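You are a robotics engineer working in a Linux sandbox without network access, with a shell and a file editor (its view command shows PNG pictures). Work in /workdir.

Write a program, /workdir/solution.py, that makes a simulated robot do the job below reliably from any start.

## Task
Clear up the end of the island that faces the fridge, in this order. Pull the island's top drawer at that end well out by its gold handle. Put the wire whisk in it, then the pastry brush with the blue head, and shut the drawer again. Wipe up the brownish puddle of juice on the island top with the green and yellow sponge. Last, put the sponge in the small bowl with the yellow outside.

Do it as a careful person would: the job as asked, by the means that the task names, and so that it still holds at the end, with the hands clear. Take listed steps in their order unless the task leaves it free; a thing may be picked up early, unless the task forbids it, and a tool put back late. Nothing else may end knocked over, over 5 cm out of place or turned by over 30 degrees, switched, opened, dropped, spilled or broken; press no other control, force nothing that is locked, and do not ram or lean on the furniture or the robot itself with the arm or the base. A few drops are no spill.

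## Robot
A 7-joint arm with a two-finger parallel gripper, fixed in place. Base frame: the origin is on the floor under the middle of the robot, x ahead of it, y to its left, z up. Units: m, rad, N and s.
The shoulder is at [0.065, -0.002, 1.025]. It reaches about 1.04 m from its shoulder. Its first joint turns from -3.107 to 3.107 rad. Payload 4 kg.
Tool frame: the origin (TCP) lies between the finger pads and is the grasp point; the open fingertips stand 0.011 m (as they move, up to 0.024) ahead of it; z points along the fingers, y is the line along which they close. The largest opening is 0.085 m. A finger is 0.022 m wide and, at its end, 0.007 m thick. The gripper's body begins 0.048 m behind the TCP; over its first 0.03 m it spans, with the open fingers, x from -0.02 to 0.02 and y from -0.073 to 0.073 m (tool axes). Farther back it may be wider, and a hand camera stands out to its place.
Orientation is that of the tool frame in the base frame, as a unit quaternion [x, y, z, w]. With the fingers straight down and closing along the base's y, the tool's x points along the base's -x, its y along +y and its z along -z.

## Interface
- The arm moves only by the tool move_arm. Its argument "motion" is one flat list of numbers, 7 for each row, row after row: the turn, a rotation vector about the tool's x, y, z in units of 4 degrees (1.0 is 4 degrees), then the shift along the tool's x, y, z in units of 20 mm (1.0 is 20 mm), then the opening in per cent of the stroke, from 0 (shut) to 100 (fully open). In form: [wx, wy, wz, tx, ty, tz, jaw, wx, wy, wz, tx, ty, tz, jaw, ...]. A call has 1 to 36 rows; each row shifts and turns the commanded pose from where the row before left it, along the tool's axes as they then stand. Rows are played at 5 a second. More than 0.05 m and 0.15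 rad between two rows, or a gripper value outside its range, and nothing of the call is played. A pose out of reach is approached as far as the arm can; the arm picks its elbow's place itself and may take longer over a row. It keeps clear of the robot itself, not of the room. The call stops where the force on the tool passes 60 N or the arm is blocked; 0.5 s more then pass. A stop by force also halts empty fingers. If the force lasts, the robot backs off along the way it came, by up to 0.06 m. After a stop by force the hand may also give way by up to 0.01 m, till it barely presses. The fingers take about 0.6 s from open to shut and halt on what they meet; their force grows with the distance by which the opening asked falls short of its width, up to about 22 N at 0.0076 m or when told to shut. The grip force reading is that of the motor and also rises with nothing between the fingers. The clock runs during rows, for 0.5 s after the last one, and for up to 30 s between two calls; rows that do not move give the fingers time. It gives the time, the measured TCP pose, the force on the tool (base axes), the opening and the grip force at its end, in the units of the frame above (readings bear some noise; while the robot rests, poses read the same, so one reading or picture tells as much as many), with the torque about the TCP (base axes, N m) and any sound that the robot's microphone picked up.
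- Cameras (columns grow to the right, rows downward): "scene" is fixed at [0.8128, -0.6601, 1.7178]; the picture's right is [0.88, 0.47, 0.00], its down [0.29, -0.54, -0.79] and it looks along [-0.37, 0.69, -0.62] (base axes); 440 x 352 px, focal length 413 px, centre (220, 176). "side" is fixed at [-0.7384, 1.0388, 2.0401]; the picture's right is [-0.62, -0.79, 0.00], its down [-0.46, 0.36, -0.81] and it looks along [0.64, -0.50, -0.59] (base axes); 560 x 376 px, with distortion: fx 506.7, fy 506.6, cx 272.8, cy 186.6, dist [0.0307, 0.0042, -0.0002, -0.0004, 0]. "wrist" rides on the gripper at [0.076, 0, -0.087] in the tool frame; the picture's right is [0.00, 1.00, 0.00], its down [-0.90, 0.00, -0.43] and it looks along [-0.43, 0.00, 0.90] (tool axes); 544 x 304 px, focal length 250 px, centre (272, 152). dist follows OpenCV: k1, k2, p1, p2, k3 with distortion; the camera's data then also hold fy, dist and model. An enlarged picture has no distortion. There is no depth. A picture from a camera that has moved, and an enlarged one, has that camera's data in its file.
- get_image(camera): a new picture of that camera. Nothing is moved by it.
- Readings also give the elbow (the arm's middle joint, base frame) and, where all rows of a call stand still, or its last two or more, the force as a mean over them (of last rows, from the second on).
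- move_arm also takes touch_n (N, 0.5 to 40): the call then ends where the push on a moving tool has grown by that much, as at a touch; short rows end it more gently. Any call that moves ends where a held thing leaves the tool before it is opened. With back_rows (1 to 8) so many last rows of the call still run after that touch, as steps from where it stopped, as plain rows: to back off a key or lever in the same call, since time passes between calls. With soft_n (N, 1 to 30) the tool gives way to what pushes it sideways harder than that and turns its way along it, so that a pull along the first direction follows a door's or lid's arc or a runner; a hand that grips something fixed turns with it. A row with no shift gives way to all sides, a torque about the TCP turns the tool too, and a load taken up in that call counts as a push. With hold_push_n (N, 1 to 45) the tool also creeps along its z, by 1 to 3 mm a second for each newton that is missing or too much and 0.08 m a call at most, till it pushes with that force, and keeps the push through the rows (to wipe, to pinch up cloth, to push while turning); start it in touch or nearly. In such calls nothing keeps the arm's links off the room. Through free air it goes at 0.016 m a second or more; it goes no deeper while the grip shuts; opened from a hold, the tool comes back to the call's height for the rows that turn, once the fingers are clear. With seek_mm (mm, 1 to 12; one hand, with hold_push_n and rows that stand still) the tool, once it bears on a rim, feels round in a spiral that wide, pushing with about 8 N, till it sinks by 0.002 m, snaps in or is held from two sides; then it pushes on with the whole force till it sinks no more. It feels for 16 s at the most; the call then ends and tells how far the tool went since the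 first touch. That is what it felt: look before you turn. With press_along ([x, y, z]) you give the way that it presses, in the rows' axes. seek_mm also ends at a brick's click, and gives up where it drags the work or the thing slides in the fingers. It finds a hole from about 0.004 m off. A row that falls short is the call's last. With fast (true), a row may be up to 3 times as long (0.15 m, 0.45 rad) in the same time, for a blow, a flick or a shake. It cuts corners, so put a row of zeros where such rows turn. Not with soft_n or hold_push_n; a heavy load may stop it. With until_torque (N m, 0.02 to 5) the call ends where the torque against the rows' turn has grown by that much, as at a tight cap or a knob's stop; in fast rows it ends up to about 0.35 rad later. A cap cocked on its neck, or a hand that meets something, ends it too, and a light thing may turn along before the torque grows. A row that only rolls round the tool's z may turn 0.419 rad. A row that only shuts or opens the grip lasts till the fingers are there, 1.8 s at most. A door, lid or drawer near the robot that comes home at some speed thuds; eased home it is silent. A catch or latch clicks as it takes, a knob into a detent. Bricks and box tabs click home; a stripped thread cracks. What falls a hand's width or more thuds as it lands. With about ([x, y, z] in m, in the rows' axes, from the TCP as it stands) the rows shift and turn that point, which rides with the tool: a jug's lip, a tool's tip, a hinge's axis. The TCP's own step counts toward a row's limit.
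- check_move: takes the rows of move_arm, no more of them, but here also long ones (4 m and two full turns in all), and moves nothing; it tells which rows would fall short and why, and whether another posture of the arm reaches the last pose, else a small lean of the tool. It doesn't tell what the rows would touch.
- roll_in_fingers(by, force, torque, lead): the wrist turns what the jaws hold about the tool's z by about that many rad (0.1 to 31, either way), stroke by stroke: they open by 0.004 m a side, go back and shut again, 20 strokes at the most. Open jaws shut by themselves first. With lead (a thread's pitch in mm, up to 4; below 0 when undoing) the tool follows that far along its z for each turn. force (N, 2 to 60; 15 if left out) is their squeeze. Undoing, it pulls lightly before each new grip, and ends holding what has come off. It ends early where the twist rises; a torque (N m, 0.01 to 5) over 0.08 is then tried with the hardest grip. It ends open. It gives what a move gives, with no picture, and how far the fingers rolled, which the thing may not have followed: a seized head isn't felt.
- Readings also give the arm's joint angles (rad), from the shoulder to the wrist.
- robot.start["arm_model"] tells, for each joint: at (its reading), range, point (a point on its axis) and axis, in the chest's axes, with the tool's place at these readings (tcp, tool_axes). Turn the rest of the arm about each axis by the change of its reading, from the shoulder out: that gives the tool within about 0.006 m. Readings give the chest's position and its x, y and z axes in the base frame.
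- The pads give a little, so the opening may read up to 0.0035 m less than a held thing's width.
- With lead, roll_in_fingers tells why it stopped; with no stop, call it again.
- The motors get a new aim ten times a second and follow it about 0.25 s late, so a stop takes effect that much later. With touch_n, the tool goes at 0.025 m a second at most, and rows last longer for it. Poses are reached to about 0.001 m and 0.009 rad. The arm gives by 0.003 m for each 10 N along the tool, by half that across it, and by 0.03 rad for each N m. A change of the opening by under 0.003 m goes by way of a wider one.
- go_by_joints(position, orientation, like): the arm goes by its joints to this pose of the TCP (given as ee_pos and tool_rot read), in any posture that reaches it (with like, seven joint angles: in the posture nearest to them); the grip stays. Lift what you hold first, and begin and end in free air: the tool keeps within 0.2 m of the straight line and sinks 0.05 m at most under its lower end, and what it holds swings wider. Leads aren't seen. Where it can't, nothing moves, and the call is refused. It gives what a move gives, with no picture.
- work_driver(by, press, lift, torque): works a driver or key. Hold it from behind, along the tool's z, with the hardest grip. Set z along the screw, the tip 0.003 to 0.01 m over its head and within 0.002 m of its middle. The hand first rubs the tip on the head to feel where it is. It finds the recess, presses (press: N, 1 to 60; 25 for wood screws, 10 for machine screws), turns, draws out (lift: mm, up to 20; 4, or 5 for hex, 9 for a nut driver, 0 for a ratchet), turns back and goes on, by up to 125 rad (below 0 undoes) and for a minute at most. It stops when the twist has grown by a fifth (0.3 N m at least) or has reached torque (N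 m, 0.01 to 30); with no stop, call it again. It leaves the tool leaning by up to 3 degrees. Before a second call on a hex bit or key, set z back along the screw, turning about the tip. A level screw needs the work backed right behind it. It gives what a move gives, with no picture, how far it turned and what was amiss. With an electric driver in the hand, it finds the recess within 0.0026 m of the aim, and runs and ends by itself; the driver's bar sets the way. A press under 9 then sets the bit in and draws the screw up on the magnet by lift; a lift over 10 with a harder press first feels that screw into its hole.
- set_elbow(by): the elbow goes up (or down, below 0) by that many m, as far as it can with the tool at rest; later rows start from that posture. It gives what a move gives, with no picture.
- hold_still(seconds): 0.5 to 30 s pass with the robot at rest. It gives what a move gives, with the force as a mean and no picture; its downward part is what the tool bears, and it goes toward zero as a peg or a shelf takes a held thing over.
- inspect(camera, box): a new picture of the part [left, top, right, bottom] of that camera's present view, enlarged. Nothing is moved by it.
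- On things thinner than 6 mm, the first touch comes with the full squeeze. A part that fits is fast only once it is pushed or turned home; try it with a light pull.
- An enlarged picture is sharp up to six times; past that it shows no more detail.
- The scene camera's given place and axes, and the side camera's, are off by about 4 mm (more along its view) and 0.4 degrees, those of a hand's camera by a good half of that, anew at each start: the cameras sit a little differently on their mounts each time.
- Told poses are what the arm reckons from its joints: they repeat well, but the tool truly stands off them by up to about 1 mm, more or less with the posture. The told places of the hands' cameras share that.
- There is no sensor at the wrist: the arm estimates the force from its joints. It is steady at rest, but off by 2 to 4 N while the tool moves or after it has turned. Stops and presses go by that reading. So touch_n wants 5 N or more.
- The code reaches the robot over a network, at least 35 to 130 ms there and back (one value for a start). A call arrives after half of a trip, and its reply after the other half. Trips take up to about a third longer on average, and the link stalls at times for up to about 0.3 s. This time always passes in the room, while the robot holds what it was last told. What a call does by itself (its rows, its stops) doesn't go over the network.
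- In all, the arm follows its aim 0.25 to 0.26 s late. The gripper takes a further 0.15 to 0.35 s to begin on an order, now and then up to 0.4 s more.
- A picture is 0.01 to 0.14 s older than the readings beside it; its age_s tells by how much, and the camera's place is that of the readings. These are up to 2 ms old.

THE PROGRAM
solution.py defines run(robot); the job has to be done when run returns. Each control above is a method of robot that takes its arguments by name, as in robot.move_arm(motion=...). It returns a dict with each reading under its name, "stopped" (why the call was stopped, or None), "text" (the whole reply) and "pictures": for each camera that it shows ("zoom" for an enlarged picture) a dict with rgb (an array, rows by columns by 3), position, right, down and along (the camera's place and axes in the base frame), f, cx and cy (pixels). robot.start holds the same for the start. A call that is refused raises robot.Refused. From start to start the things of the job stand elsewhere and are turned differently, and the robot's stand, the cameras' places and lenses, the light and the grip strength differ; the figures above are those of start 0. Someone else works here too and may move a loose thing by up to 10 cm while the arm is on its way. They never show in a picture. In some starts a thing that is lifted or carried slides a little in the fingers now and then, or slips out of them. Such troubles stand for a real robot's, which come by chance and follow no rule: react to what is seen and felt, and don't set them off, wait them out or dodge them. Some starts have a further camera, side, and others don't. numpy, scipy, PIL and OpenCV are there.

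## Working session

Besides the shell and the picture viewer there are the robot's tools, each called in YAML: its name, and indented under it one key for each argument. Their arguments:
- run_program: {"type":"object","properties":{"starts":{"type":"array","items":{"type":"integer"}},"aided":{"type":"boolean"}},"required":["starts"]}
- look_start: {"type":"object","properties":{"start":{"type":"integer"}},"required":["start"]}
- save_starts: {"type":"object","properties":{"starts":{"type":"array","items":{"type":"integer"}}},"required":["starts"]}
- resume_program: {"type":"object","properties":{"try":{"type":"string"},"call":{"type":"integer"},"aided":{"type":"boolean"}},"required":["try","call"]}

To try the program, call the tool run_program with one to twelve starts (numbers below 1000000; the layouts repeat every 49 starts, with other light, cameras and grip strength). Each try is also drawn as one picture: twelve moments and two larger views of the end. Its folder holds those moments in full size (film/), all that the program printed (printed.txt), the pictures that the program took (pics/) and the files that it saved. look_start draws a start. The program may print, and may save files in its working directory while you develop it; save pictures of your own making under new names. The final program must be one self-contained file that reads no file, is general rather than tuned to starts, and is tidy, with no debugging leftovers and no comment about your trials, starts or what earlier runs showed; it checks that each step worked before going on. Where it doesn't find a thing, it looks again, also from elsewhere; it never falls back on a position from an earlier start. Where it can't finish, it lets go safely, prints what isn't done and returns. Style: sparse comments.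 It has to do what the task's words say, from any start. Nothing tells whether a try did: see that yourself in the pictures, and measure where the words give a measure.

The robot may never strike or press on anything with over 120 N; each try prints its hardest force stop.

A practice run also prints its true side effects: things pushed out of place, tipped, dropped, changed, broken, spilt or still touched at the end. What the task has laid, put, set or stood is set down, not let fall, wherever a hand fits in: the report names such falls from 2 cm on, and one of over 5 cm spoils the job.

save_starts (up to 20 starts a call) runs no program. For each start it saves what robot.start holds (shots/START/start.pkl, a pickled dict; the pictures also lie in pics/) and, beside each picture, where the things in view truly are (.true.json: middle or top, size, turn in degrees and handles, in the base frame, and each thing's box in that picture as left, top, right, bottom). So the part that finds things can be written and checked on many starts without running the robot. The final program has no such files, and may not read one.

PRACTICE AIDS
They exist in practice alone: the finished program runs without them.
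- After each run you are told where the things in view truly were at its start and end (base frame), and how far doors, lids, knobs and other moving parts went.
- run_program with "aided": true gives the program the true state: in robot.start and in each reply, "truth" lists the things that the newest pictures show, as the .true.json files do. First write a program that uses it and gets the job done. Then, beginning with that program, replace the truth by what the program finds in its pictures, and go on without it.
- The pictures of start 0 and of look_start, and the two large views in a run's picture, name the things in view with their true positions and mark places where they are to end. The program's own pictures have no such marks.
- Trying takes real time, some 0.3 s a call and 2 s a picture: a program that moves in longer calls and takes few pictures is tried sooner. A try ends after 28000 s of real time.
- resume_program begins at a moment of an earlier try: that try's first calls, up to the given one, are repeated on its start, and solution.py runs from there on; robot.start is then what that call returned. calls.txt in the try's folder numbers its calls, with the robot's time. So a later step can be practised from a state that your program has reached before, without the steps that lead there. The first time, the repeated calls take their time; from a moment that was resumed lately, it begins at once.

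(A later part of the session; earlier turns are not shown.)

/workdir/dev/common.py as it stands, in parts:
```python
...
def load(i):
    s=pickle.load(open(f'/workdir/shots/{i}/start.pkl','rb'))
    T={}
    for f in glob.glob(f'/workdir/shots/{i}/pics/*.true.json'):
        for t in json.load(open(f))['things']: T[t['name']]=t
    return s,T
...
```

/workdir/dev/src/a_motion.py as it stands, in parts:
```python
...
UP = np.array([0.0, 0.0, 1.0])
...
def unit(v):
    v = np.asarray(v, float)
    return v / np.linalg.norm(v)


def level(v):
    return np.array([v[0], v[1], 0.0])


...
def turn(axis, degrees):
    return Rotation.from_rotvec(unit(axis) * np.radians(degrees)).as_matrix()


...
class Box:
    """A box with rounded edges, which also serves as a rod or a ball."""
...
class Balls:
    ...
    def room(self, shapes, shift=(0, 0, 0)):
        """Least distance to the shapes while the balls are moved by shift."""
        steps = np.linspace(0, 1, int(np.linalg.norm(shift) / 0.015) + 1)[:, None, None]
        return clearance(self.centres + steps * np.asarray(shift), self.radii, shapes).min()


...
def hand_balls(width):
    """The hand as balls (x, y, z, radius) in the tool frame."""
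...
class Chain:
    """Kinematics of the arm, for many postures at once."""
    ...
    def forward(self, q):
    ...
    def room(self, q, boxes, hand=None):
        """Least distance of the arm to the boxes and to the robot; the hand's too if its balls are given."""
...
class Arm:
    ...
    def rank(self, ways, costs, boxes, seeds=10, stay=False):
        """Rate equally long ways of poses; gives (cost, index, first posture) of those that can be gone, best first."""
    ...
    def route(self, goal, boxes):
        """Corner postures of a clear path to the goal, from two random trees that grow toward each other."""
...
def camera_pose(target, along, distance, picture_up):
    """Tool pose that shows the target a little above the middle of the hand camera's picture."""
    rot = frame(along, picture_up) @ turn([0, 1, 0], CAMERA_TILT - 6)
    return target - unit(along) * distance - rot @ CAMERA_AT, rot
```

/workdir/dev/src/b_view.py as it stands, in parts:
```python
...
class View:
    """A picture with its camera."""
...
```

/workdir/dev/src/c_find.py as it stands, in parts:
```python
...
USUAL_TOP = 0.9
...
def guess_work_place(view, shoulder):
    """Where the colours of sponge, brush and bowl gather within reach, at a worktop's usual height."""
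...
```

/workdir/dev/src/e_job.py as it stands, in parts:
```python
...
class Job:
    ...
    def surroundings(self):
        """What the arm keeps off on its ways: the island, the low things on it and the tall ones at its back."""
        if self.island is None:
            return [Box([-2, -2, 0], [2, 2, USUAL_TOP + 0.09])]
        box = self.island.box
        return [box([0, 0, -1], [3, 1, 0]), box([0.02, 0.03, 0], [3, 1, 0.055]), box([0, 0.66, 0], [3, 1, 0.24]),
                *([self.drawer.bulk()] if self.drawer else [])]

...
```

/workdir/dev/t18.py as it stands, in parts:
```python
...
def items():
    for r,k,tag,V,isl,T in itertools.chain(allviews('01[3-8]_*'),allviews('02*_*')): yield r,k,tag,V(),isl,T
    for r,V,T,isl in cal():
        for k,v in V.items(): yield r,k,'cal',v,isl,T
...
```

```bash
cd /workdir; sed -n 291,540p dev/src/e_job.py; cat dev/src/z_devlog.py; cat dev/rfull.py; cat dev/tb.sh dev/lg.sh dev/pv.py dev/data.py
```

```text
            arm.grip(self.hold.thing.width + 0.012)
            self.note_release()
        if self.island and arm.p[2] < self.island.top + 0.1:
            arm.move(at_height(arm.p, self.island.top + 0.11))

    def persist(self, action):
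        """Try again after a slip or a stop."""
        for left in range(7, -1, -1):
            try:
                return action()
            except Trouble as trouble:
                if not left or isinstance(trouble, Missing):
                    raise
                self.let_go()

    # ------------------------------------------------------------ the utensils

    def ways_into_drawer(self, sight, hold):
        """Ways that lay the utensil along the slot. A leaning hand lays it farther back, which leaves more room."""
        island, drawer, thing = self.island, self.drawer, hold.thing
        floor, gap, balls = drawer.floor(), drawer.gap(), hold.with_hand()
        lanes = [gap / 2] if gap < 0.2 else [0.085, gap - 0.09]
        for side in (1, -1):
            berths = []
            for lean, u, lane in itertools.product((0, 14), np.arange(0.045, 0.32, 0.035), lanes):
                axes = turn(island.u, lean) @ lying(side * island.u) @ turn([1, 0, 0], -hold.roll)
                p, rot = hold.pose(floor.point(u + np.ptp(thing.balls[:, 0]) / 2 - side * thing.middle, 0), axes)
                knuckles = island.local(p - 0.068 * rot[:, 2])
                gate = p + island.axes @ [0, -lane - knuckles[1], -0.038 - knuckles[2]]
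                hand = Balls(balls, gate, rot)
                rise, sink = island.top + 0.03 + hand.reach(-UP), -floor.top - hand.reach(-UP)
                down = gate + sink * (0.4 * island.v * (gap < 0.2) - UP)
                room = min(hand.room(drawer.walls(), rise * UP), hand.room(drawer.walls(), down - gate))
                if room > 0.001:
                    cost = 30 * max(0, 0.02 - room) + 60 * max(0, 0.012 - Balls(balls, down, rot).room(drawer.contents))
                    cost += lane + (0.4 * (lean > 0) if thing is BRUSH else 0.4 * (lean == 0 and gap < 0.2) + u)
                    berths.append((cost, [(gate + rise * UP, rot), (gate, rot), (down, rot)]))
            for cost, descent in sorted(berths, key=lambda berth: berth[0])[:8]:
                (over, rot), lift = descent[0], hold.approach(sight, 0.03)
                edge = over + island.v * (0.07 - island.local(over)[1])
                way, rise = self.clear_over(hold, [lift, *between(lift, (edge, rot), 3), descent[0]])
                yield way + descent[1:], cost + 5 * rise

    def clear_over(self, hold, way):
        """The way, raised just so far that the held thing passes over the others, and by how much."""
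        load, neighbours = hold.load(), self.neighbours(hold.thing)
        centres = np.array([Balls(load, *pose).centres for a, b in zip(way, way[1:]) for pose in between(a, b, 5)])
        rise = next((z for z in (0, 0.016, 0.035) if clearance(centres + UP * z, load[:, 3], neighbours).min() > 0.011),
                    0.055)
        return [(p + UP * rise, rot) for p, rot in way], rise

    def seen_in_drawer(self, thing):
        for u in (0.25, 0.45):
            sight = thing.find(self.look_into_drawer(u), self.drawer.floor())
            if sight:
                self.drawer.contents.append(Balls(thing.balls, sight.place, lying(sight.axis)))
                self.sighted.pop(thing, None)
                return True
        return False

    def lay_in_drawer(self, thing):
        arm, last = self.arm, self.sighted.get(thing)
        if last and self.island.local(last.place)[1] < 0 and self.seen_in_drawer(thing):
            return
        way = self.take(thing, self.ways_into_drawer)
        self.carry([(way[0][0], arm.rot)], step=0.015)
        self.carry(way[1:-2])
        (over, rot), (gate, _), (down, _) = way[-3:]
        arm.follow([(gate, rot), (down, rot), (down - 0.008 * UP, rot)], step=0.005, touch_n=7)
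        if self.feels(thing) and arm.p[2] < down[2] + 0.018:
            arm.grip(thing.width + 0.011)
            self.note_release()
        arm.follow([(gate, rot)] * bool(arm.p[2] < gate[2]) + [(over, rot)], step=0.02)
        if self.hold:
            self.check_hold()
            self.drawer.contents.append(Balls(self.hold.load(), down, rot))
            self.carry(way[-4::-1])
            raise Trouble(f"the {thing.name} does not go into the drawer")
        if not self.seen_in_drawer(thing):
            raise Trouble(f"the {thing.name} is not seen in the drawer")

    def stow(self, thing):
        try:
            self.persist(lambda: self.lay_in_drawer(thing))
        except Missing:
            if not self.seen_in_drawer(thing):
                raise

    # ------------------------------------------------------------ the sponge

    def facing(self, hold, place, yaw):
        """Axes of the sponge at which the hand leans back toward the robot, but for yaw."""
        out = turn(UP, yaw) @ level(place - self.arm.chain.shoulder)
        return lying(out) @ lying(level(hold.rot[:, 2] + 0.1 * hold.rot[:, 0])).T

    def ways_into_bowl(self, hold, start):
        """The sponge is tipped along the bowl's curve where the hand must lean more to reach it."""
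        rim = [Balls(BOWL_BALLS, self.bowl, np.eye(3))]
        across = np.cross(self.bowl - self.arm.chain.shoulder, UP)
        for yaw, tip, short in itertools.product((0, -35, 35), (0, 12, 24, 36), (0.002, 0.014)):
            tilt = turn(across, tip)
            p, rot = hold.pose(self.bowl + UP * (BOWL_RADIUS + short) - 0.048 * tilt @ UP,
                               tilt @ self.facing(hold, self.bowl, yaw))
            room = min(Balls(hand_balls(width), p, rot).room(rim, 0.06 * UP) for width in (SPONGE.squeezed, 0.07))
            over = p + UP * (self.bowl[2] + BOWL_HEIGHT + 0.018 + Balls(hold.with_hand(), p, rot).reach(-UP))
            high = (at_height(start[0], self.bowl[2] + BOWL_HEIGHT + 0.018 + hold.tcp[2]), start[1])
            if room > 0:
                yield ([high, *between(high, (over, rot), 3), (p, rot)],
                       abs(yaw) / 200 + tip / 40 + 30 * short + 60 * max(0, 0.008 - room))

    def ways_with_sponge(self, sight, hold):
        lift, centre = hold.approach(sight, 0.03), sight.place if self.puddle is None else self.puddle.mean(0)
        way = [lift, *between(lift, hold.pose(centre, self.facing(hold, centre, 0)), 3)]
        if self.bowl is None:
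            return [(way, 0)]
        return [(way + onward, cost) for onward, cost in self.ways_into_bowl(hold, way[-1])]

    def take_sponge(self):
        if not self.hold:
            self.take(SPONGE, self.ways_with_sponge)
            self.carry([(self.arm.p + 0.025 * UP, self.arm.rot)], step=0.015)

    def best_of(self, plans):
        """Of plans (way, cost, ...), the best that the arm can go from where it is."""
        ranked = self.arm.rank([plan[0] for plan in plans], [plan[1] for plan in plans], self.surroundings(), stay=True)
        if not ranked:
            raise Trouble("the arm finds no way there")
        return plans[ranked[0][1]]

    def skim(self, pose):
        """A low way for the held thing to this pose, and its cost."""
        here = (self.arm.p, self.arm.rot)
        way, rise = self.clear_over(self.hold, [here, *between(here, pose, 3)])
        turning = Rotation.from_matrix(here[1].T @ pose[1]).magnitude()
        return way + [pose], 10 * rise + 0.2 * turning + np.linalg.norm(pose[0] - here[0])

    def scrub(self, juice, depth):
        """Draw the sponge broadside to and fro over the points, in overlapping lanes."""
        hold, centre, plans = self.hold, at_height(juice.mean(0), self.island.top), []
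        for yaw, overrun in itertools.product(range(-90, 91, 30), (0.015, 0.0)):
            axes, corners = self.facing(hold, centre, yaw), []
            x, y, _ = ((juice - centre) @ axes).T
            spread = max(np.ptp(x) - 0.05, 0)
            for k, lane in enumerate((x.min() + x.max() + np.linspace(-spread, spread, int(np.ceil(spread / 0.05)) + 1)) / 2):
                ys = y[np.abs(x - lane) < max(0.04, np.abs(x - lane).min() + 0.001)]
                corners += [(lane, end, -depth) for end in (ys.min() - overrun, ys.max() + overrun)[::(-1) ** k]]
            strokes = [hold.pose(centre + axes @ corner, axes) for corner in corners]
            room = min(Balls(hold.with_hand(), *a).room(self.neighbours(SPONGE), b[0] - a[0])
                       for a, b in zip(strokes, strokes[1:]))
            way, cost = self.skim((strokes[0][0] + 0.02 * UP, strokes[0][1]))
            cost += 100 * max(0, 0.015 - room) - 30 * overrun
            plans.append((way + strokes[:2] + strokes[-2:], cost, way, strokes))
        _, _, way, strokes = self.best_of(plans)
        self.carry(way)
        self.carry(strokes + [(strokes[-1][0] + 0.025 * UP, strokes[-1][1])], step=0.012)

    def peeks(self, place):
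        """Pictures of a place past the held sponge, from one side after another."""
        hold, stands = self.hold, [(-0.05, 0.14, 0.065), (-0.05, -0.14, 0.065), (-0.13, 0.0, 0.09)]
        while stands:
            plans = []
            for stand, yaw, tip in itertools.product(stands, (-45, 0, 45), (0, 15, 30)):
                axes, tilt = self.facing(hold, place, yaw), turn(np.cross(place - self.arm.chain.shoulder, UP), tip)
                way, cost = self.skim(hold.pose(place + tilt @ lying(level(axes @ hold.rot[:, 0])) @ stand, tilt @ axes))
                if Balls(hold.with_hand(), *way[-2]).room(self.surroundings()[:1]) > 0.015:
                    plans.append((way[:-1], cost + 10 * stand[2] + tip / 40, stand))
            try:
                way, _, stand = self.best_of(plans)
            except Trouble:
                return
            stands.remove(stand)
            self.carry(way)
            yield self.picture()

    def juice_left(self, before):
        """Points that are still brown, but for the stone's own specks."""
        grid, centre = before.grid, at_height(self.puddle.mean(0), self.island.top)
        from_puddle = spatial.cKDTree(self.puddle).query(grid.points)[0]
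        specks = morph(before.juice() & (from_puddle > 0.004), cv2.MORPH_DILATE, 5)
        unseen, left = from_puddle < 0.045, np.zeros(grid.x.shape, bool)
        for view in self.peeks(centre):
            flat = Map(view, self.island, 0.001, grid.step, centre, 0.16)
            left |= flat.juice() & unseen
            unseen &= flat.glare() | ~flat.seen
            if unseen[from_puddle < 0.02].mean() < 0.08:
                break
        if unseen[from_puddle < 0.002].mean() > 0.6:
            return self.puddle
        drops = blobs(morph(left & ~specks, cv2.MORPH_OPEN, 3), 20)
        return grid.points[np.any(drops, 0)] if drops else None

    def note_puddle(self, view):
        """Keeps the largest outline, since glare hides parts of it. Gives the view if it shows the puddle."""
        puddle = find_puddle(view, self.island)
        if puddle is not None and (self.puddle is None or len(puddle) > len(self.puddle)):
            self.puddle = puddle
        return None if puddle is None else view

    def wipe(self):
        view = self.search(self.note_puddle, None if self.puddle is None else self.puddle.mean(0), 0.3)
        if self.puddle is None:
            raise Missing("the puddle was not found")
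        before, juice = Map(view or self.views[-1], self.island, 0.001, 0.0015, self.puddle.mean(0), 0.16), self.puddle

        def one_round():
            self.take_sponge()
            self.scrub(juice, depth)
            return self.juice_left(before)

        for depth in (0.0, 0.001, 0.002, 0.003):
            juice = self.persist(one_round)
            if juice is None:
                return
        raise Trouble("some juice is left")

    def sponge_in_bowl(self):
        view = self.search(lambda view: view if self.follow_bowl(view) else None, self.bowl)
        if view is None:
            raise Missing("the bowl is not where it was")
        flat = Map(view, self.island, 0.055, 0.002, self.bowl, 0.2)
        off_centre = np.hypot(flat.grid.x, flat.grid.y)
        return any((off_centre[blob] < BOWL_RADIUS).mean() > 0.95
                   for blob in blobs(morph(flat.sponginess() & flat.seen, cv2.MORPH_OPEN, 7), 400))

    def lay_in_bowl(self):
        arm, hand_free = self.arm, not self.hold
        if hand_free and self.sponge_in_bowl():
            return
        self.take_sponge()
        if not any(self.follow_bowl(view) for view in self.peeks(self.bowl + BOWL_HEIGHT * UP)) and not hand_free:
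            raise Trouble("the bowl is not seen past the sponge")
        way, _ = self.best_of(list(self.ways_into_bowl(self.hold, (arm.p, arm.rot))))
        (over, rot), (down, _) = way[-2:]
        self.carry(way[:-1])
        arm.move(down, rot, step=0.005, touch_n=6)
        rims = find_rims(self.picture(), self.island, self.bowl, 0.2, least=0.06)
        if arm.p[2] < down[2] + 0.02 and any(np.linalg.norm(rim.place - self.bowl) < 0.02 for rim in rims):
            arm.grip(0.07)
            self.note_release()
        arm.move(over + 0.03 * UP, rot, step=0.02)
        if self.hold or not self.sponge_in_bowl():
            raise Trouble("the sponge is not seen in the bowl")

    def put_sponge_away(self):
        if self.bowl is None:
            raise Missing("the yellow bowl was not found")
        self.persist(self.lay_in_bowl)


np.set_printoptions(precision=4, suppress=True, linewidth=220)
def log(*a):
    with open('log.txt', 'a') as f: print(*a, file=f)
class Spy:
    def __init__(s, r):
        s.r = r; s.start = r.start; s.Refused = r.Refused; s.n = 0; s.truth = {}; s.tag = ''; s.pics = []; s.extra = None; s.up(r.start)
    def up(s, o):
        if 'ee_pos' in o: s.p = np.array(o['ee_pos']); s.R = Rotation.from_quat(o['tool_rot']).as_matrix()
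        for t in o.get('truth', []):
            old = s.truth.get(t['name']); s.truth[t['name']] = t; c = np.array(t.get('centre', 0))
            if old and 'drawer' not in t['name'] and 'glove' not in t['name'] and np.abs(c - old['centre']).max() > .002:
                log('   MOVED', s.n, t['name'], c, 'by', np.round((c - old['centre']) * 1000), 'in tool', np.round((c - s.p) @ s.R * 1000), t.get('yaw'))
    def save(s):
        import pickle
        pickle.dump(dict(pics=s.pics, truth=s.truth, extra=s.extra), open('meta.pkl', 'wb'))
    def __getattr__(s, name):
        def f(**k):
            opts = {a: b for a, b in k.items() if a not in ('motion', 'position', 'orientation', 'like')}
            try: o = getattr(s.r, name)(**k)
            except s.Refused as e:
                log('REFUSED', name, opts, e); raise
            s.n += 1; s.up(o)
            if 'ee_pos' in o:
                extra = [l for l in o['text'].split('\n') if l.split(':')[0] not in ('time_s','ee_pos','tool_rot','ft_force','moment','gripper_width','grip_force','joint angles','elbow','chest position','chest axes',"joints allow a turn about the tool's z of")]
                log(f"#{s.n} {o['time_s']} {name[:4]}", len(k.get('motion', [])) // 7, opts or '', o['ee_pos'], 'F', o['ft_force'], 'w', o['gripper_width'], o['grip_force'], 'q', np.round(o['joint angles'], 2),
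                    ('dq %.2f' % np.abs(np.array(k['like']) - o['joint angles']).max()) if 'like' in k else '', ' | '.join(extra)[:170])
            elif name == 'check_move': log(f'#{s.n}', name, o['text'][:170])
            else:
                log(f'#{s.n}', name, opts)
                for c, p in o['pictures'].items(): s.pics.append((s.tag, s.n, c, [float(x) for x in p['position']], o.get('truth')))
            return o
        return f
_run=run
def run(robot):
    import traceback, time
    robot=Spy(robot); t0=time.process_time(); J=[]
    def wrap(o,n,show):
        f=getattr(o,n)
        def g(*a,**k):
            t=time.process_time(); r=f(*a,**k); log('   >',n,show(r),'%.1fs'%(time.process_time()-t)); return r
        setattr(o,n,g)
    def stage(n):
        f=getattr(Job,n)
        def g(j,*a):
            J[:]=[j]; robot.tag=a[0].name if a else n.split('_')[0]; log('==',robot.tag); n0=robot.n
            try: return f(j,*a)
            except Exception: log(traceback.format_exc()); raise
            finally: print(robot.n-n0,end=' ')
        setattr(Job,n,g)
    S=lambda s: s and (s.place,s.axis,round(float(s.score),2))
    wrap(Thing,'refind',S); wrap(Job,'locate',S); wrap(Thing,'resting',lambda s:(round(s.place[2],3),round(s.axis[2],2)))
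    wrap(Job,'juice_left',lambda r:None if r is None else (len(r),r.mean(0))); wrap(Job,'follow_bowl',str); wrap(Job,'sponge_in_bowl',str)
    wrap(Arm,'rank',lambda r:(len(r),r and round(float(r[0][0]),2)))
    for t in (WHISK,BRUSH): 
        def g(view,surface,f=t.find,t=t):
            r=f(view,surface)
            if surface.top<.8: log('   > in drawer',t.name,S(r))
            return r
        t.find=g
    i0=Trouble.__init__
    def init(s,*a): i0(s,*a); log('   !!',type(s).__name__,*a)
    Trouble.__init__=init
    for n in 'survey open_drawer stow shut_drawer wipe put_sponge_away'.split(): stage(n)
    try: _run(robot)
    finally:
        j=J[0]; robot.extra=dict(mount=j.mount,island=j.island and (j.island.corner,j.island.u),puddle=j.puddle); robot.save()
#!/bin/sh
# tb.sh 022 : troubles per run
for d in /workdir/runs/$1_*; do echo -n "$(basename $d | sed 's/start//'): "; awk '/^#/{n=$1} /^==/{t=$2} /!!/{printf "%s %s %s %s %s; ",t,n,$(NF-2),$(NF-1),$NF} /refind None/{printf "%s %s refind; ",t,n} /thud/{printf "%s %s THUD; ",t,n} /REFUSED/{printf "%s %s refused; ",t,n}' $d/log.txt | cut -c1-330; echo; done | grep -v '^$'
#!/bin/sh
# lg.sh 016_0 from-pattern [n]
d=$(echo $1 | sed 's/_/_start/')
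sed 's/ q \[[^]]*\]//; s/stopped in row.*asked/TOUCH/; s/; the commanded.*//; s/mean force.*//; s/array//g; s/np.float64//g; s/{.camera.: .wrist.}//' /workdir/runs/$d/log.txt | sed -n "/$2/,\$p" | cut -c1-190 | head -${3:-60}
from data import *
import sys
ims=[]
for a in sys.argv[3:]:
    d,ns=a.split(':'); P,_=pics(d.replace('_','_start'))
    for n in ns.split(','):
        for k in ([k for k in P if int(n.split('-')[0])<=k<=int(n.split('-')[1])] if '-' in n else [int(n)]):
            im=loadpic(P[k])['rgb'].copy(); cv2.putText(im,f'{d} #{k}',(3,16),0,.6,(255,0,0),2); ims.append(im)
sheet(ims,int(sys.argv[1]),float(sys.argv[2]))
from common import *
import glob,os,time
exec(''.join(open(f).read() for f in sorted(glob.glob('/workdir/dev/src/[a-y]_*.py'))))
def mkview(path,width=0.085):
    p=loadpic(path); v=View(p)
    Rc=np.c_[-p['down'],p['right'],p['along']]; R=Rc@turn([0,1,0],CAMERA_TILT)
    return v.hide_fingers(p['position']-R@CAMERA_AT,R,width)
def runs(pat='00[89]_*'):
    for d in sorted(glob.glob('/workdir/runs/'+pat)):
        if not os.path.exists(d+'/meta.pkl'): continue
        m=pickle.load(open(d+'/meta.pkl','rb')); fs=sorted(glob.glob(d+'/pics/*_wrist.png'))[1:]
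        V={t[0]:mkview(f) for t,f in zip(m['pics'],fs)}
        T=m['truth']; dr=T['left top drawer']; h=np.array(dr['handles'][0]); v=-unit(dr['axis']); u=np.cross(v,UP)
        yield d.split('start')[1],V,T,h,u,v
def sheet(ims,nc,k=1):
    ims=[np.clip(i,0,255).astype(np.uint8) for i in ims]; ims=[np.dstack([i]*3) if i.ndim==2 else i for i in ims]
    h=max(i.shape[0] for i in ims)+2; w=max(i.shape[1] for i in ims)+2; nr=(len(ims)+nc-1)//nc
    M=np.zeros((nr*h,nc*w,3),np.uint8)
    for j,im in enumerate(ims): M[j//nc*h:j//nc*h+im.shape[0],j%nc*w:j%nc*w+im.shape[1]]=im
    cv2.imwrite('/workdir/dev/v.png',cv2.resize(M[:,:,::-1],None,fx=k,fy=k,interpolation=cv2.INTER_AREA if k<1 else cv2.INTER_NEAREST))
def err(s,t,off=0.):
    if s is None: return '   --    '
    if 'yaw' in t: a=turn(UP,t['yaw'])@[1,0,0]; per=360
    else: c=np.array(t['corners']); a=unit(level(max([c[1]-c[0],c[2]-c[1]],key=np.linalg.norm))); per=180
    d=s.place-(np.array(t['centre'])+a*off); an=(np.degrees(np.arctan2(np.cross(a,s.axis)[2],a@s.axis))+per/2)%per-per/2
    return f"{d@a*1e3:3.0f}{d@np.cross(UP,a)*1e3:3.0f}"+('   ' if 'bowl' in t['name'] else f"{an:4.0f}")+f"({s.score:.2f})"
def cal():
    for (n,V,T,h,u,v),(m,c,uu) in zip(runs(),pickle.load(open('/workdir/dev/cal.pkl','rb'))):
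        yield n,{k:x.mounted(m) for k,x in V.items()},T,Island(c,uu)
def pics(d):
    d='/workdir/runs/'+d; m=pickle.load(open(d+'/meta.pkl','rb')); fs=sorted(glob.glob(d+'/pics/*_wrist.png'))[1:]
    return {t[1]:f for t,f in zip([t for t in m['pics'] if t[2]=='wrist'],fs)},m
def allviews(pat='01[3-9]_*'):
    """(run, call, tag, view, island, truth) of every wrist picture"""
    for d in sorted(glob.glob('/workdir/runs/'+pat)):
        if not os.path.exists(d+'/meta.pkl'): continue
        n=os.path.basename(d); P,m=pics(n); e=m.get('extra')
        if not e or not e['island']: continue
        isl=Island(*e['island']); T={}
        for tag,k,c,pos,tr in m['pics'][::-1]:
            for t in tr or []: T[t['name']]=t
        for tag,k,c,pos,tr in m['pics']:
            for t in tr or []: T[t['name']]=t
            if c=='wrist': yield n.replace('start',''),k,tag,(lambda f=P[k],w=0.085: mkview(f,w).mounted(e['mount'])),isl,{**m['truth'],**T,'_now':[t['name'] for t in tr or []]}
def saved():
    for r,k,tag,vd,ii,T in pickle.load(open('/tmp/views.pkl','rb')):
        v=View.__new__(View); v.__dict__=vd; yield r,k,tag,v,Island(*ii),T
def close(kind,name):
    for w,tag,r,k,vd,ii,t in pickle.load(open('/tmp/close.pkl','rb')):
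        if (w,tag)==(kind,name):
            v=View.__new__(View); v.__dict__=vd; yield r,k,v,Island(*ii),t
```

```bash
cd /workdir/dev; ./lg.sh 023_146 '== survey' 30; ./tb.sh 023; ./lg.sh 023_140 '== brush' 90
```

```text
== survey
   > rank (21, 0.97) 0.1s
   !! Trouble the arm finds no way there
Traceback (most recent call last):
  File "solution.py", line 1600, in g
    try: return f(j,*a)
                ~^^^^^^
  File "solution.py", line 1092, in survey
    views = [self.look(centre + 0.2 * out, 0.42), self.look(centre - 0.08 * out + 0.15 * np.cross(out, UP), 0.42),
             ~~~~~~~~~^^^^^^^^^^^^^^^^^^^^^^^^^^
  File "solution.py", line 1037, in look
    return self.look_from(poses, costs)
           ~~~~~~~~~~~~~~^^^^^^^^^^^^^^
  File "solution.py", line 1028, in look_from
    self.arm.begin([[pose] for pose in poses], costs, self.surroundings(), 400 // len(poses))
    ~~~~~~~~~~~~~~^^^^^^^^^^^^^^^^^^^^^^^^^^^^^^^^^^^^^^^^^^^^^^^^^^^^^^^^^^^^^^^^^^^^^^^^^^^
  File "solution.py", line 323, in begin
    raise Trouble("the arm finds no way there")
<run_path>.Trouble: the arm finds no way there

023_128: 
023_132: 
023_138: 
023_139: 
023_140: whisk #52 whisk slipped out; whisk #61 whisk slipped out; brush #88 brush slipped out; brush #100 brush slipped out; brush #111 refind; brush #115 refind; brush #119 refind; brush #123 refind; brush #127 refind; brush #127 not be gripped; brush #131 refind; brush #135 refind; brush #139 refind; brush #143 refind; brush #147 refi
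023_141: 
023_142: put #135 in the bowl; put #143 refind; put #150 refind; put #156 refind; put #160 refind; put #190 was not found; 
023_144: 
023_145: 
023_146: survey  no way there; 
== brush
   > rank (24, 0.61) 0.1s
#79 179.1 move 12  [0.5789, 0.3795, 1.1463] F [1.0, -0.1, -2.4] w 0.0852 0.1  
#80 get_image 
   > follow_bowl False 0.0s
   > locate (([0.6549, 0.4347, 0.9089]), ([0.8398, 0.543 , 0.    ]), 1.29) 0.4s
   > resting ((0.909), (0.0)) 0.0s
   > rank (30, 0.53) 0.1s
   > rank (109, 1.05) 0.4s
#81 184.3 move 8  [0.6513, 0.4314, 1.0143] F [0.2, -0.4, -2.8] w 0.0463 0.1  
#82 185.7 go_b 0  [0.6513, 0.4322, 1.0147] F [0.2, 0.8, -2.2] w 0.0463 0.1 dq 0.03 
#83 get_image 
   > refind (([0.6556, 0.4336, 0.9089]), ([0.8595, 0.5111, 0.    ]), 0.77) 0.1s
#84 186.9 move 2  [0.651, 0.4312, 0.9759] F [-0.1, 0.1, -0.3] w 0.0463 0.0  
#85 189.3 move 9 {'touch_n': 8} [0.6509, 0.431, 0.9341] F [-0.2, 0.3, 0.7] w 0.0463 0.1  
#86 190.9 move 2  [0.6508, 0.4308, 0.9351] F [-1.1, 0.1, -0.6] w 0.0197 36.0  
   MOVED 87 pastry brush [0.659 0.438 0.945] by [ 0.  1. 29.] in tool [ 5. -1. 22.] 31.0
#87 192.1 move 3  [0.6508, 0.432, 0.9647] F [0.0, -0.6, -2.2] w 0.0197 36.1  
   MOVED 88 pastry brush [0.607 0.42  0.916] by [-52. -18. -29.] in tool [ 83. -18.  73.] 21.0
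#88 194.1 move 18  [0.5088, 0.3994, 0.9654] F [-0.8, -0.1, -2.2] w 0.0 28.7  stopped in row 8: the held thing left the tool
   !! Trouble the brush slipped out
#89 195.1 move 2  [0.5082, 0.4007, 1.0188] F [0.3, -0.7, -2.6] w 0.0 29.0  
   > rank (33, 0.09) 0.1s
#90 197.4 move 8  [0.4815, 0.372, 1.1612] F [0.7, 0.4, -2.6] w 0.0847 0.0  
#91 get_image 
   > follow_bowl False 0.0s
   > rank (28, 0.06) 0.1s
#92 199.3 move 4  [0.5673, 0.3921, 1.1614] F [-2.8, 0.0, -2.0] w 0.0847 0.2  
#93 get_image 
   > follow_bowl False 0.0s
   > locate (([0.6017, 0.4192, 0.9089]), ([0.9168, 0.3994, 0.    ]), 1.28) 0.7s
   > resting ((0.909), (0.0)) 0.0s
   > rank (39, 0.34) 0.1s
   > rank (114, 0.86) 0.4s
#94 204.3 move 8  [0.5981, 0.4176, 1.0163] F [0.7, -1.5, -1.1] w 0.0461 0.0  
#95 get_image 
   > refind (([0.6021, 0.4183, 0.9089]), ([0.9306, 0.3661, 0.    ]), 0.74) 0.1s
#96 205.4 move 2  [0.5976, 0.4163, 0.975] F [0.3, -1.3, -1.0] w 0.0461 0.0  
#97 207.6 move 8 {'touch_n': 8} [0.5981, 0.4165, 0.9351] F [-1.5, 0.9, 0.9] w 0.0461 0.1  
#98 209.2 move 2  [0.5979, 0.4164, 0.935] F [0.0, 0.6, 1.1] w 0.0197 35.4  
   MOVED 99 pastry brush [0.606 0.421 0.946] by [-1.  0. 30.] in tool [ 4. -1. 21.] 21.0
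#99 210.4 move 3  [0.5978, 0.4168, 0.9652] F [-0.7, -0.2, -1.9] w 0.0197 35.3  
   MOVED 100 pastry brush [0.611 0.335 0.915] by [  5. -86. -31.] in tool [ -10. -101.   50.] 15.0
#100 213.5 move 17  [0.6089, 0.2342, 0.966] F [-0.9, -0.2, -0.6] w 0.0 28.8  stopped in row 13: the held thing left the tool
   !! Trouble the brush slipped out
#101 214.5 move 2  [0.6084, 0.2364, 1.0187] F [0.2, 1.3, -0.7] w 0.0 28.9  
   > rank (22, 0.27) 0.1s
#102 218.2 move 15  [0.6177, 0.0962, 1.0812] F [-0.4, 1.2, -1.9] w 0.0852 0.1  
#103 get_image 
   > in drawer brush None
   > rank (5, 1.26) 0.1s
#104 222.8 move 15  [0.7758, 0.1383, 1.0855] F [-0.3, 2.0, 0.0] w 0.0852 0.1  
#105 get_image 
   > in drawer brush None
   > rank (33, 0.09) 0.1s
#106 226.0 move 8  [0.5755, 0.2179, 1.1597] F [-1.2, -0.7, 0.5] w 0.0852 0.3  
#107 get_image 
   > follow_bowl False 0.0s
   > rank (30, 0.03) 0.1s
#108 228.0 move 4  [0.573, 0.3144, 1.1618] F [-0.9, 0.9, -0.1] w 0.0852 0.0  
#109 get_image 
   > follow_bowl False 0.0s
   > locate (([0.61  , 0.3351, 0.9089]), ([0.9466, 0.3224, 0.    ]), 0.86) 0.7s
   > resting ((0.909), (0.0)) 0.0s
   > rank (45, 0.34) 0.1s
   > rank (117, 0.86) 0.4s
#110 233.1 move 8  [0.6058, 0.3327, 1.015] F [-1.6, 1.3, -0.4] w 0.0463 0.1  
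#111 get_image 
   > refind None 0.0s
   > rank (30, 0.04) 0.1s
#112 235.5 move 8  [0.5728, 0.3125, 1.1616] F [-0.4, 0.6, -1.2] w 0.0852 0.1  
#113 get_image 
   > follow_bowl False 0.0s
   > locate (([0.6101, 0.3352, 0.9089]), ([0.9462, 0.3236, 0.    ]), 0.86) 0.4s
   > resting ((0.909), (0.0)) 0.0s
   > rank (45, 0.34) 0.1s
   > rank (118, 0.87) 0.4s
#114 241.1 move 8  [0.605, 0.3345, 1.0167] F [-0.5, -0.4, -1.1] w 0.0463 0.1  
#115 get_image 
   > refind None 0.0s
   > rank (30, 0.04) 0.1s
#116 243.7 move 8  [0.573, 0.3132, 1.1612] F [-0.6, 0.8, -1.0] w 0.0852 0.1  
#117 get_image 
   > follow_bowl False 0.0s
   > locate (([0.6098, 0.3351, 0.9089]), ([0.9516, 0.3074, 0.    ]), 0.86) 0.3s
   > resting ((0.909), (0.0)) 0.0s
   > rank (45, 0.34) 0.1s
   > rank (116, 0.85) 0.4s
#118 248.7 move 8  [0.6048, 0.3337, 1.0144] F [-1.3, 1.7, 0.5] w 0.0463 0.2  
#119 get_image 
```

save_starts:
  starts: [146]

```text
shots/146: start.pkl, pics/000_scene.true.json, pics/000_wrist.true.json, pics/000_side.true.json
```

```bash
cd /workdir/dev; python3 pv.py 2 1.4 023_140:109,111; cat common.py; python3 - <<'E'
from data import *
import pickle
s=pickle.load(open('/workdir/shots/146/start.pkl','rb'))
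print(s['ee_pos'],s['joint angles'],s['tool_rot'])
ch=Chain(s)
for n,p in s['pictures'].items():
    if n!='wrist': print(n,guess_work_place(View(p),ch.shoulder))
print(ch.shoulder)
q=np.array(s['joint angles'])
print(ch.room(q[None],[Box([-2, -2, 0], [2, 2, USUAL_TOP + 0.09])],hand_balls(.085)))
import json
for t in json.load(open('/workdir/shots/146/pics/000_scene.true.json')): print(t['name'],t.get('centre'))
E
```

```text
import pickle,json,glob,numpy as np
def load(i):
    s=pickle.load(open(f'/workdir/shots/{i}/start.pkl','rb'))
    T={}
    for f in glob.glob(f'/workdir/shots/{i}/pics/*.true.json'):
        for t in json.load(open(f))['things']: T[t['name']]=t
    return s,T
import cv2
np.set_printoptions(precision=3,suppress=True,linewidth=250)
def ray(p,px):
    px=np.atleast_2d(np.array(px,float))
    x=(px[:,0]-p['cx'])/p['f']; y=(px[:,1]-p['cy'])/p.get('fy',p['f'])
    if p.get('dist') is not None:
        q=cv2.undistortPoints(np.c_[x,y][:,None],np.eye(3),np.array(p['dist'],float))[:,0]; x,y=q.T
    return np.array(p['along'])+x[:,None]*np.array(p['right'])+y[:,None]*np.array(p['down'])
def hit(p,px,axis,val):
    d=ray(p,px); o=np.array(p['position']); return o+d*((val-o[axis])/d[:,axis])[:,None]
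def loadpic(path):
    p=json.load(open(path[:-4]+'.json')); p={k:(np.array(v) if isinstance(v,list) else v) for k,v in p.items()}
    p['rgb']=np.ascontiguousarray(cv2.imread(path)[:,:,::-1]); return p
def proj(p,X):
    X=np.atleast_2d(X)-p['position']; z=X@p['along']; x=X@p['right']/z; y=X@p['down']/z
    if p.get('dist') is not None:
        k1,k2,p1,p2,k3=p['dist']; r=x*x+y*y; g=1+k1*r+k2*r*r; x,y=x*g+2*p1*x*y+p2*(r+2*x*x),y*g+p1*(r+2*y*y)+2*p2*x*y
    return np.c_[x*p['f']+p['cx'],y*p.get('fy',p['f'])+p['cy']]
def tri(obs):
    A=np.zeros((3,3)); b=np.zeros(3)
    for p,px in obs:
        d=ray(p,px)[0]; d/=np.linalg.norm(d); M=np.eye(3)-np.outer(d,d); A+=M; b+=M@p['position']
    X=np.linalg.solve(A,b); return X,[float(np.round(np.linalg.norm(proj(p,X)[0]-px),1)) for p,px in obs]
[0.3768, 0.0031, 1.1498] [-1.95, -0.44, -1.283, 1.497, -0.429, 1.758, -2.531] [-0.001, 1.0, 0.0, 0.001]
scene [0.27  0.456 0.9  ]
side [0.271 0.447 0.9  ]
[0.06  0.    1.025]
[0.016]Traceback (most recent call last):
  File "<stdin>", line 12, in <module>
TypeError: string indices must be integers, not 'str'
```

View /workdir/dev/v.png

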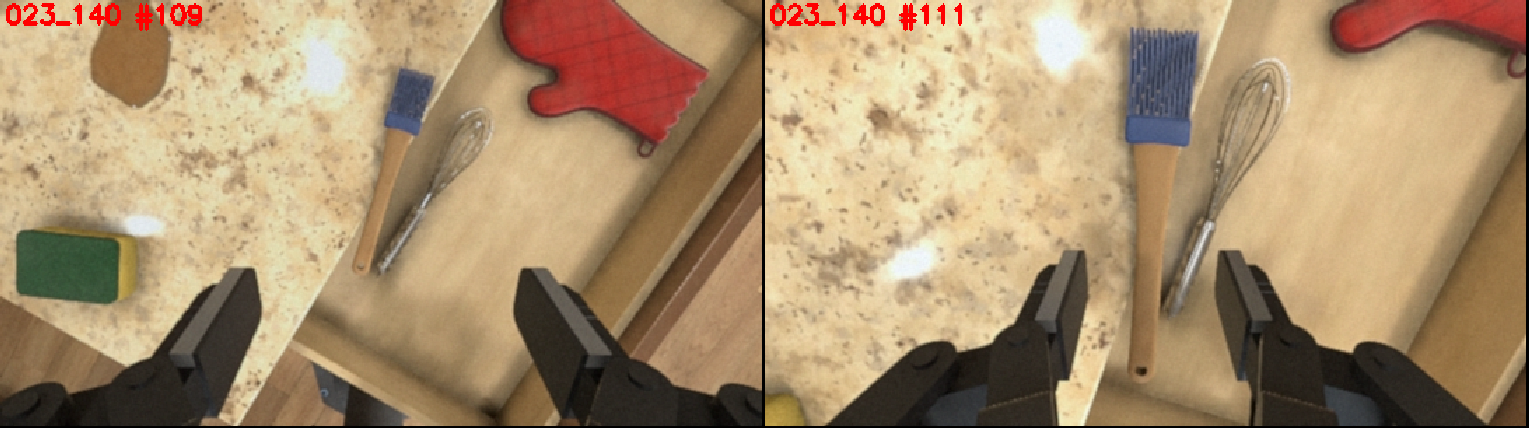

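```bash
cd /workdir/dev; ls ../shots | tr '\n' ' '; python3 - <<'E'
from data import *
import os
for i in sorted(map(int,os.listdir('/workdir/shots'))):
    s,T=load(i); q=np.array(s['joint angles'])
    if abs(q[2])>0.2 or q[1]<-0.1: print(i,s['ee_pos'],q)
E
./lg.sh 023_142 '== put' 50; python3 pv.py 3 1 023_142:128-143
```

```text
0 1 10 11 12 13 14 146 15 16 17 18 19 2 20 21 22 23 24 25 26 27 28 29 3 30 31 32 33 34 35 36 37 38 39 4 40 41 42 43 44 45 46 47 48 49 5 50 51 52 53 54 55 56 57 58 59 6 7 8 9 6 [0.3645, 0.0932, 1.1794] [ 2.103 -0.358  1.311  1.443  0.353  1.782  2.409]
7 [-0.034, 0.3748, 1.1195] [ 1.499  0.195 -0.396  1.422  0.075  1.539  1.25 ]
11 [0.3791, -0.2386, 1.1876] [-0.469  0.213  0.243  1.166 -0.051  1.768 -2.443]
12 [0.3744, 0.0358, 1.2163] [ 2.037 -0.422  1.26   1.309  0.431  1.936  2.499]
13 [0.3707, -0.0618, 1.1678] [-2.183 -0.44  -1.278  1.433 -0.436  1.82  -2.321]
16 [0.4336, 0.1392, 1.1191] [-0.284  0.312 -0.904  1.374  0.243  1.571  2.546]
21 [0.3762, -0.0184, 1.2103] [ 1.859 -0.431  1.25   1.333  0.435  1.918  2.66 ]
23 [0.4003, -0.2262, 1.1468] [-0.293  0.23   0.405  1.286 -0.089  1.642 -2.461]
25 [0.3754, 0.0183, 1.1525] [ 1.892 -0.442  1.246  1.539  0.424  1.738  2.538]
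26 [0.3762, -0.0012, 1.1733] [ 1.874 -0.463  1.223  1.47   0.447  1.815  2.569]
27 [0.349, -0.1406, 1.1918] [-0.028  0.019  0.443  1.375 -0.009  1.751 -2.67 ]
28 [0.3507, -0.2975, 1.162] [-0.644  0.248  0.22   1.204 -0.054  1.696 -2.288]
29 [0.4294, 0.1651, 1.1803] [-0.028  0.288 -0.661  1.148  0.176  1.761  2.564]
30 [0.3612, 0.1057, 1.1654] [ 2.105 -0.333  1.328  1.491  0.326  1.724  2.403]
31 [0.3488, -0.264, 1.1631] [-0.543  0.187  0.26   1.279 -0.047  1.682 -2.347]
32 [0.4368, -0.0775, 1.1193] [ 0.353  0.185  0.702  1.456 -0.12   1.545 -2.798]
33 [0.4363, 0.0863, 1.1192] [-0.539  0.319 -1.07   1.41   0.279  1.573  2.634]
35 [0.4595, -0.0153, 1.1191] [ 2.175 -0.625  1.478  1.421  0.634  1.747  2.552]
36 [0.4461, -0.1115, 1.119] [ 0.166  0.222  0.592  1.401 -0.124  1.555 -2.724]
37 [0.4184, 0.1907, 1.1193] [-0.01   0.286 -0.693  1.354  0.182  1.564  2.48 ]
38 [0.3845, -0.2522, 1.1196] [-0.323  0.236  0.457  1.37  -0.105  1.557 -2.37 ]
42 [0.3979, 0.2433, 1.1191] [ 0.421  0.26  -0.278  1.332  0.07   1.559  2.454]
44 [-0.0657, 0.3705, 1.1632] [ 1.293  0.279 -0.853  1.251  0.209  1.7    1.042]
46 [0.3703, 0.2054, 1.1193] [ 0.122  0.176 -0.562  1.459  0.094  1.534  2.461]
52 [0.3703, 0.0686, 1.1431] [ 2.056 -0.452  1.251  1.567  0.433  1.71   2.368]
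53 [0.3963, -0.2053, 1.1192] [-0.159  0.195  0.501  1.424 -0.094  1.546 -2.487]
57 [0.3654, 0.0921, 1.1841] [ 2.1   -0.354  1.312  1.428  0.351  1.792  2.419]
58 [0.4235, 0.0701, 1.1195] [-0.738  0.379 -1.347  1.452  0.368  1.597  2.559]
146 [0.3768, 0.0031, 1.1498] [-1.95  -0.44  -1.283  1.497 -0.429  1.758 -2.531]
== put
   > rank (12, 1.38) 0.0s
   MOVED 126 sponge [0.284 0.772 1.012] by [-60. 204.  30.] in tool [-1.  0. 27.] None
#126 270.6 move 10  [0.2732, 0.76, 1.0335] F [0.6, 1.2, 1.1] w 0.0331 7.9  
#127 get_image 
   > follow_bowl True 0.0s
   > rank (1, 1.4) 0.0s
   MOVED 128 sponge [0.253 0.959 1.026] by [-31. 187.  14.] in tool [-1. -0. 27.] None
#128 273.4 move 10  [0.2486, 0.9359, 1.0384] F [1.1, -0.2, -1.1] w 0.0331 8.0  
   MOVED 129 sponge [0.255 0.958 0.971] by [  2.  -1. -55.] in tool [ 0.  0. 25.] None
#129 276.5 move 12 {'touch_n': 6} [0.2505, 0.9358, 0.9814] F [0.8, 1.1, 1.7] w 0.0331 8.6  
#130 get_image 
   MOVED 131 sponge [0.253 0.95  0.961] by [ -2.  -8. -10.] in tool [-12.  -0.  22.] None
#131 277.9 move 2  [0.2503, 0.9359, 0.9812] F [-0.1, 1.1, 1.4] w 0.0699 0.0  
#132 279.5 move 5  [0.2496, 0.9361, 1.0683] F [0.9, 2.3, 0.3] w 0.0699 0.0  
   > rank (10, 0.95) 0.1s
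#133 281.6 move 7  [0.2209, 0.791, 1.1235] F [0.1, 2.2, 1.5] w 0.0852 0.0  
#134 284.5 go_b 0  [0.2196, 0.7912, 1.1232] F [1.1, 3.6, 1.2] w 0.0852 0.0 dq 0.02 
#135 get_image 
   > follow_bowl True 0.0s
   > sponge_in_bowl False 0.2s
   !! Trouble the sponge is not seen in the bowl
   > rank (10, 0.83) 0.1s
#136 286.0 move 4  [0.2188, 0.7894, 1.1241] F [-0.5, 1.8, 0.0] w 0.0852 0.0  
#137 get_image 
   > follow_bowl True 0.0s
   > sponge_in_bowl False 0.1s
   > rank (8, 0.85) 0.1s
#138 287.6 move 4  [0.2266, 0.8182, 1.1218] F [-0.1, 1.2, 0.0] w 0.0852 0.0  
#139 get_image 
   > follow_bowl True 0.0s
   > rank (6, 0.76) 0.1s
#140 289.2 move 4  [0.2205, 0.7914, 1.1882] F [-0.3, 2.5, 0.8] w 0.0852 0.1  
#141 get_image 
   > follow_bowl True 0.1s
   > locate (([0.253 , 0.9651, 0.9099]), ([0.1942, 0.981 , 0.    ]), 0.24) 0.5s
   > resting ((0.966), (0.37)) 0.0s
   > rank (7, 0.38) 0.1s
   > rank (7, 1.2) 0.1s
#142 293.1 move 8  [0.2498, 0.947, 1.0715] F [1.2, 0.3, -1.4] w 0.0852 0.0  
#143 get_image 
   > refind None 0.1s
   > rank (8, 0.86) 0.1s
#144 295.9 move 6  [0.2258, 0.827, 1.1209] F [-0.9, -0.3, 1.1] w 0.0852 0.2  
#145 296.9 go_b 0  [0.225, 0.8262, 1.1222] F [-1.9, 1.1, 0.9] w 0.0852 0.1 dq 0.02 
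#146 get_image 
   > follow_bowl True 0.0s
   > rank (6, 0.79) 0.1s
#147 298.5 move 4  [0.2199, 0.7981, 1.1875] F [-0.7, 0.8, 0.8] w 0.0852 0.1  
#148 get_image 
```

View /workdir/dev/v.png

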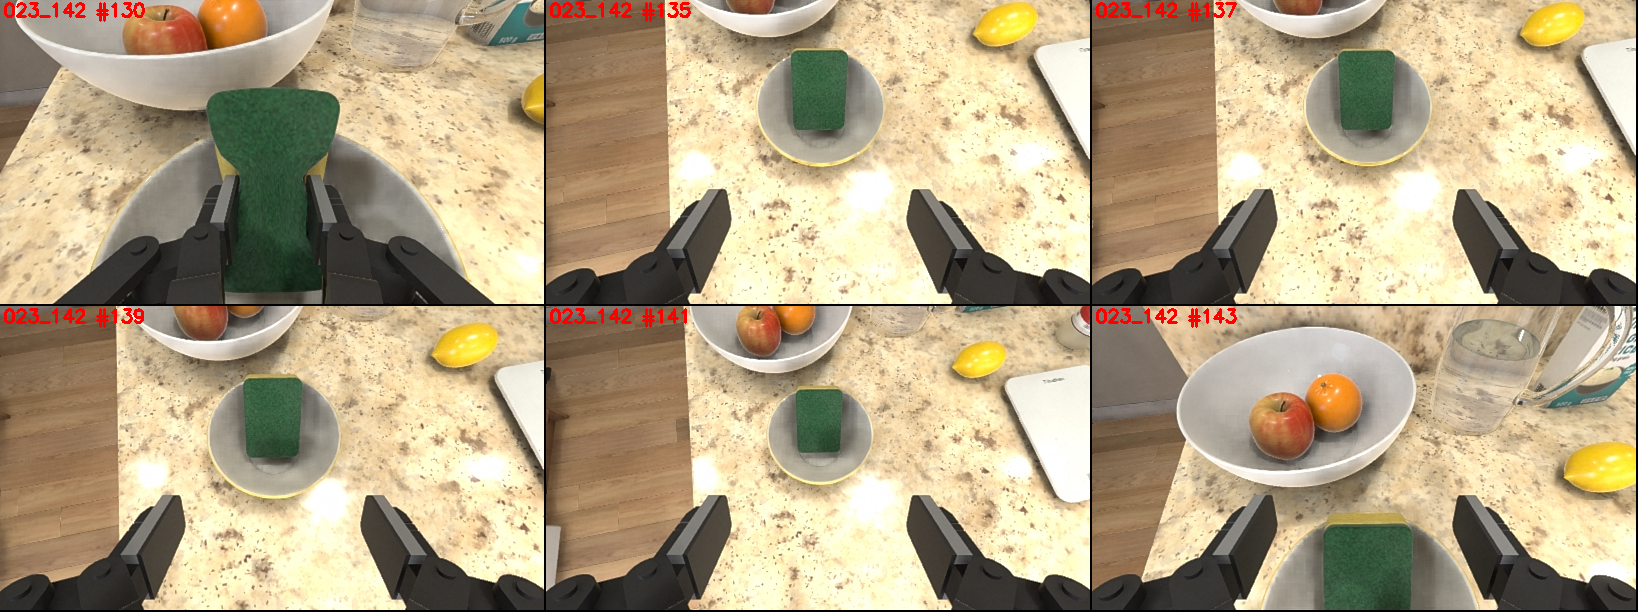

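```bash
cd /workdir/dev; cat > t38.py <<'E'
from data import *
import sys
class R:
    Refused=ValueError
    def __init__(s,st): s.start=st
s,T=load(146)
j=Job(R(s)); arm=j.arm; ch=arm.chain
c=guess_work_place(j.views[0],ch.shoulder); out=unit(level(c-ch.shoulder)); target=c+0.2*out
poses,costs=[],[]
for lean, yaw in itertools.product((-24, -12, 0, 12, 24, 36), range(-120, 121, 30)):
    poses.append(camera_pose(target, turn(np.cross(out, UP), lean) @ -UP, 0.42, turn(UP, yaw) @ out)); costs.append(abs(lean) / 30 + abs(yaw) / 120)
rk=arm.rank([[p] for p in poses],costs,j.surroundings(),7)
print(arm.q, ch.low, ch.high)
print(ch.forward(arm.q)[0])
hand=hand_balls(.085)
print('arm only',ch.room(arm.q[None],[]), 'with box',ch.room(arm.q[None],j.surroundings(),hand))
for t,i,q in rk[:8]:
    t0=time.time(); r=arm.route(q,j.surroundings())
    print(round(t,2),q,r is not None and len(r),round(time.time()-t0,1), ch.room(np.linspace(arm.q,q,12),j.surroundings(),hand))
E
python3 t38.py
```

```text
[-1.95  -0.44  -1.283  1.497 -0.429  1.758 -2.531] [-3.054 -2.199 -3.054  0.035 -3.054 -2.042 -3.054] [3.054 2.199 3.054 2.531 3.054 2.042 3.054]
[[[0.06  0.    0.896]
  [0.055 0.002 1.025]
  [0.082 0.088 1.215]
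  [0.119 0.175 1.403]
  [0.291 0.063 1.439]
  [0.376 0.003 1.459]
  [0.376 0.003 1.292]]]
arm only [0.016] with box [0.016]
0.97 [ 0.85   0.324 -0.443  1.161  0.205  1.141 -0.128] False 3.4 [ 0.016 -0.025 -0.045 -0.04  -0.018  0.009  0.034  0.053  0.065  0.068  0.062  0.048]
1.16 [ 0.793  0.38  -0.311  1.053 -0.102  1.241  0.646] False 3.7 [ 0.016 -0.025 -0.043 -0.036 -0.013  0.016  0.042  0.063  0.076  0.081  0.076  0.065]
1.37 [ 0.084  0.128 -1.167  1.682  0.262  0.661 -0.206] False 3.3 [ 0.016 -0.016 -0.037 -0.046 -0.041 -0.026 -0.007  0.013  0.032  0.049  0.058  0.061]
1.46 [ 0.743  0.582 -0.393  0.702 -0.118  1.547  1.171] False 3.3 [ 0.016 -0.026 -0.038 -0.022  0.011  0.047  0.079  0.104  0.121  0.116  0.11   0.103]
1.64 [ 1.148  0.619 -0.664  0.695  0.817  1.68  -1.431] False 3.2 [ 0.016 -0.029 -0.04  -0.018  0.017  0.053  0.081  0.099  0.105  0.101  0.089  0.073]
1.8 [ 0.62   0.11  -0.331  1.598 -0.38   0.81   0.98 ] False 3.1 [ 0.016 -0.021 -0.044 -0.05  -0.04  -0.021  0.001  0.02   0.036  0.045  0.048  0.044]
1.85 [ 1.085 -0.127 -0.042  2.155 -0.092  0.148  0.093] False 3.2 [ 0.016 -0.023 -0.049 -0.057 -0.046 -0.024  0.002  0.027  0.048  0.061  0.068  0.07 ]
1.87 [ 0.553  0.263 -0.366  1.35  -0.382  1.088  1.504] False 3.5 [ 0.016 -0.022 -0.042 -0.043 -0.027 -0.003  0.021  0.043  0.059  0.069  0.071  0.067]
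```

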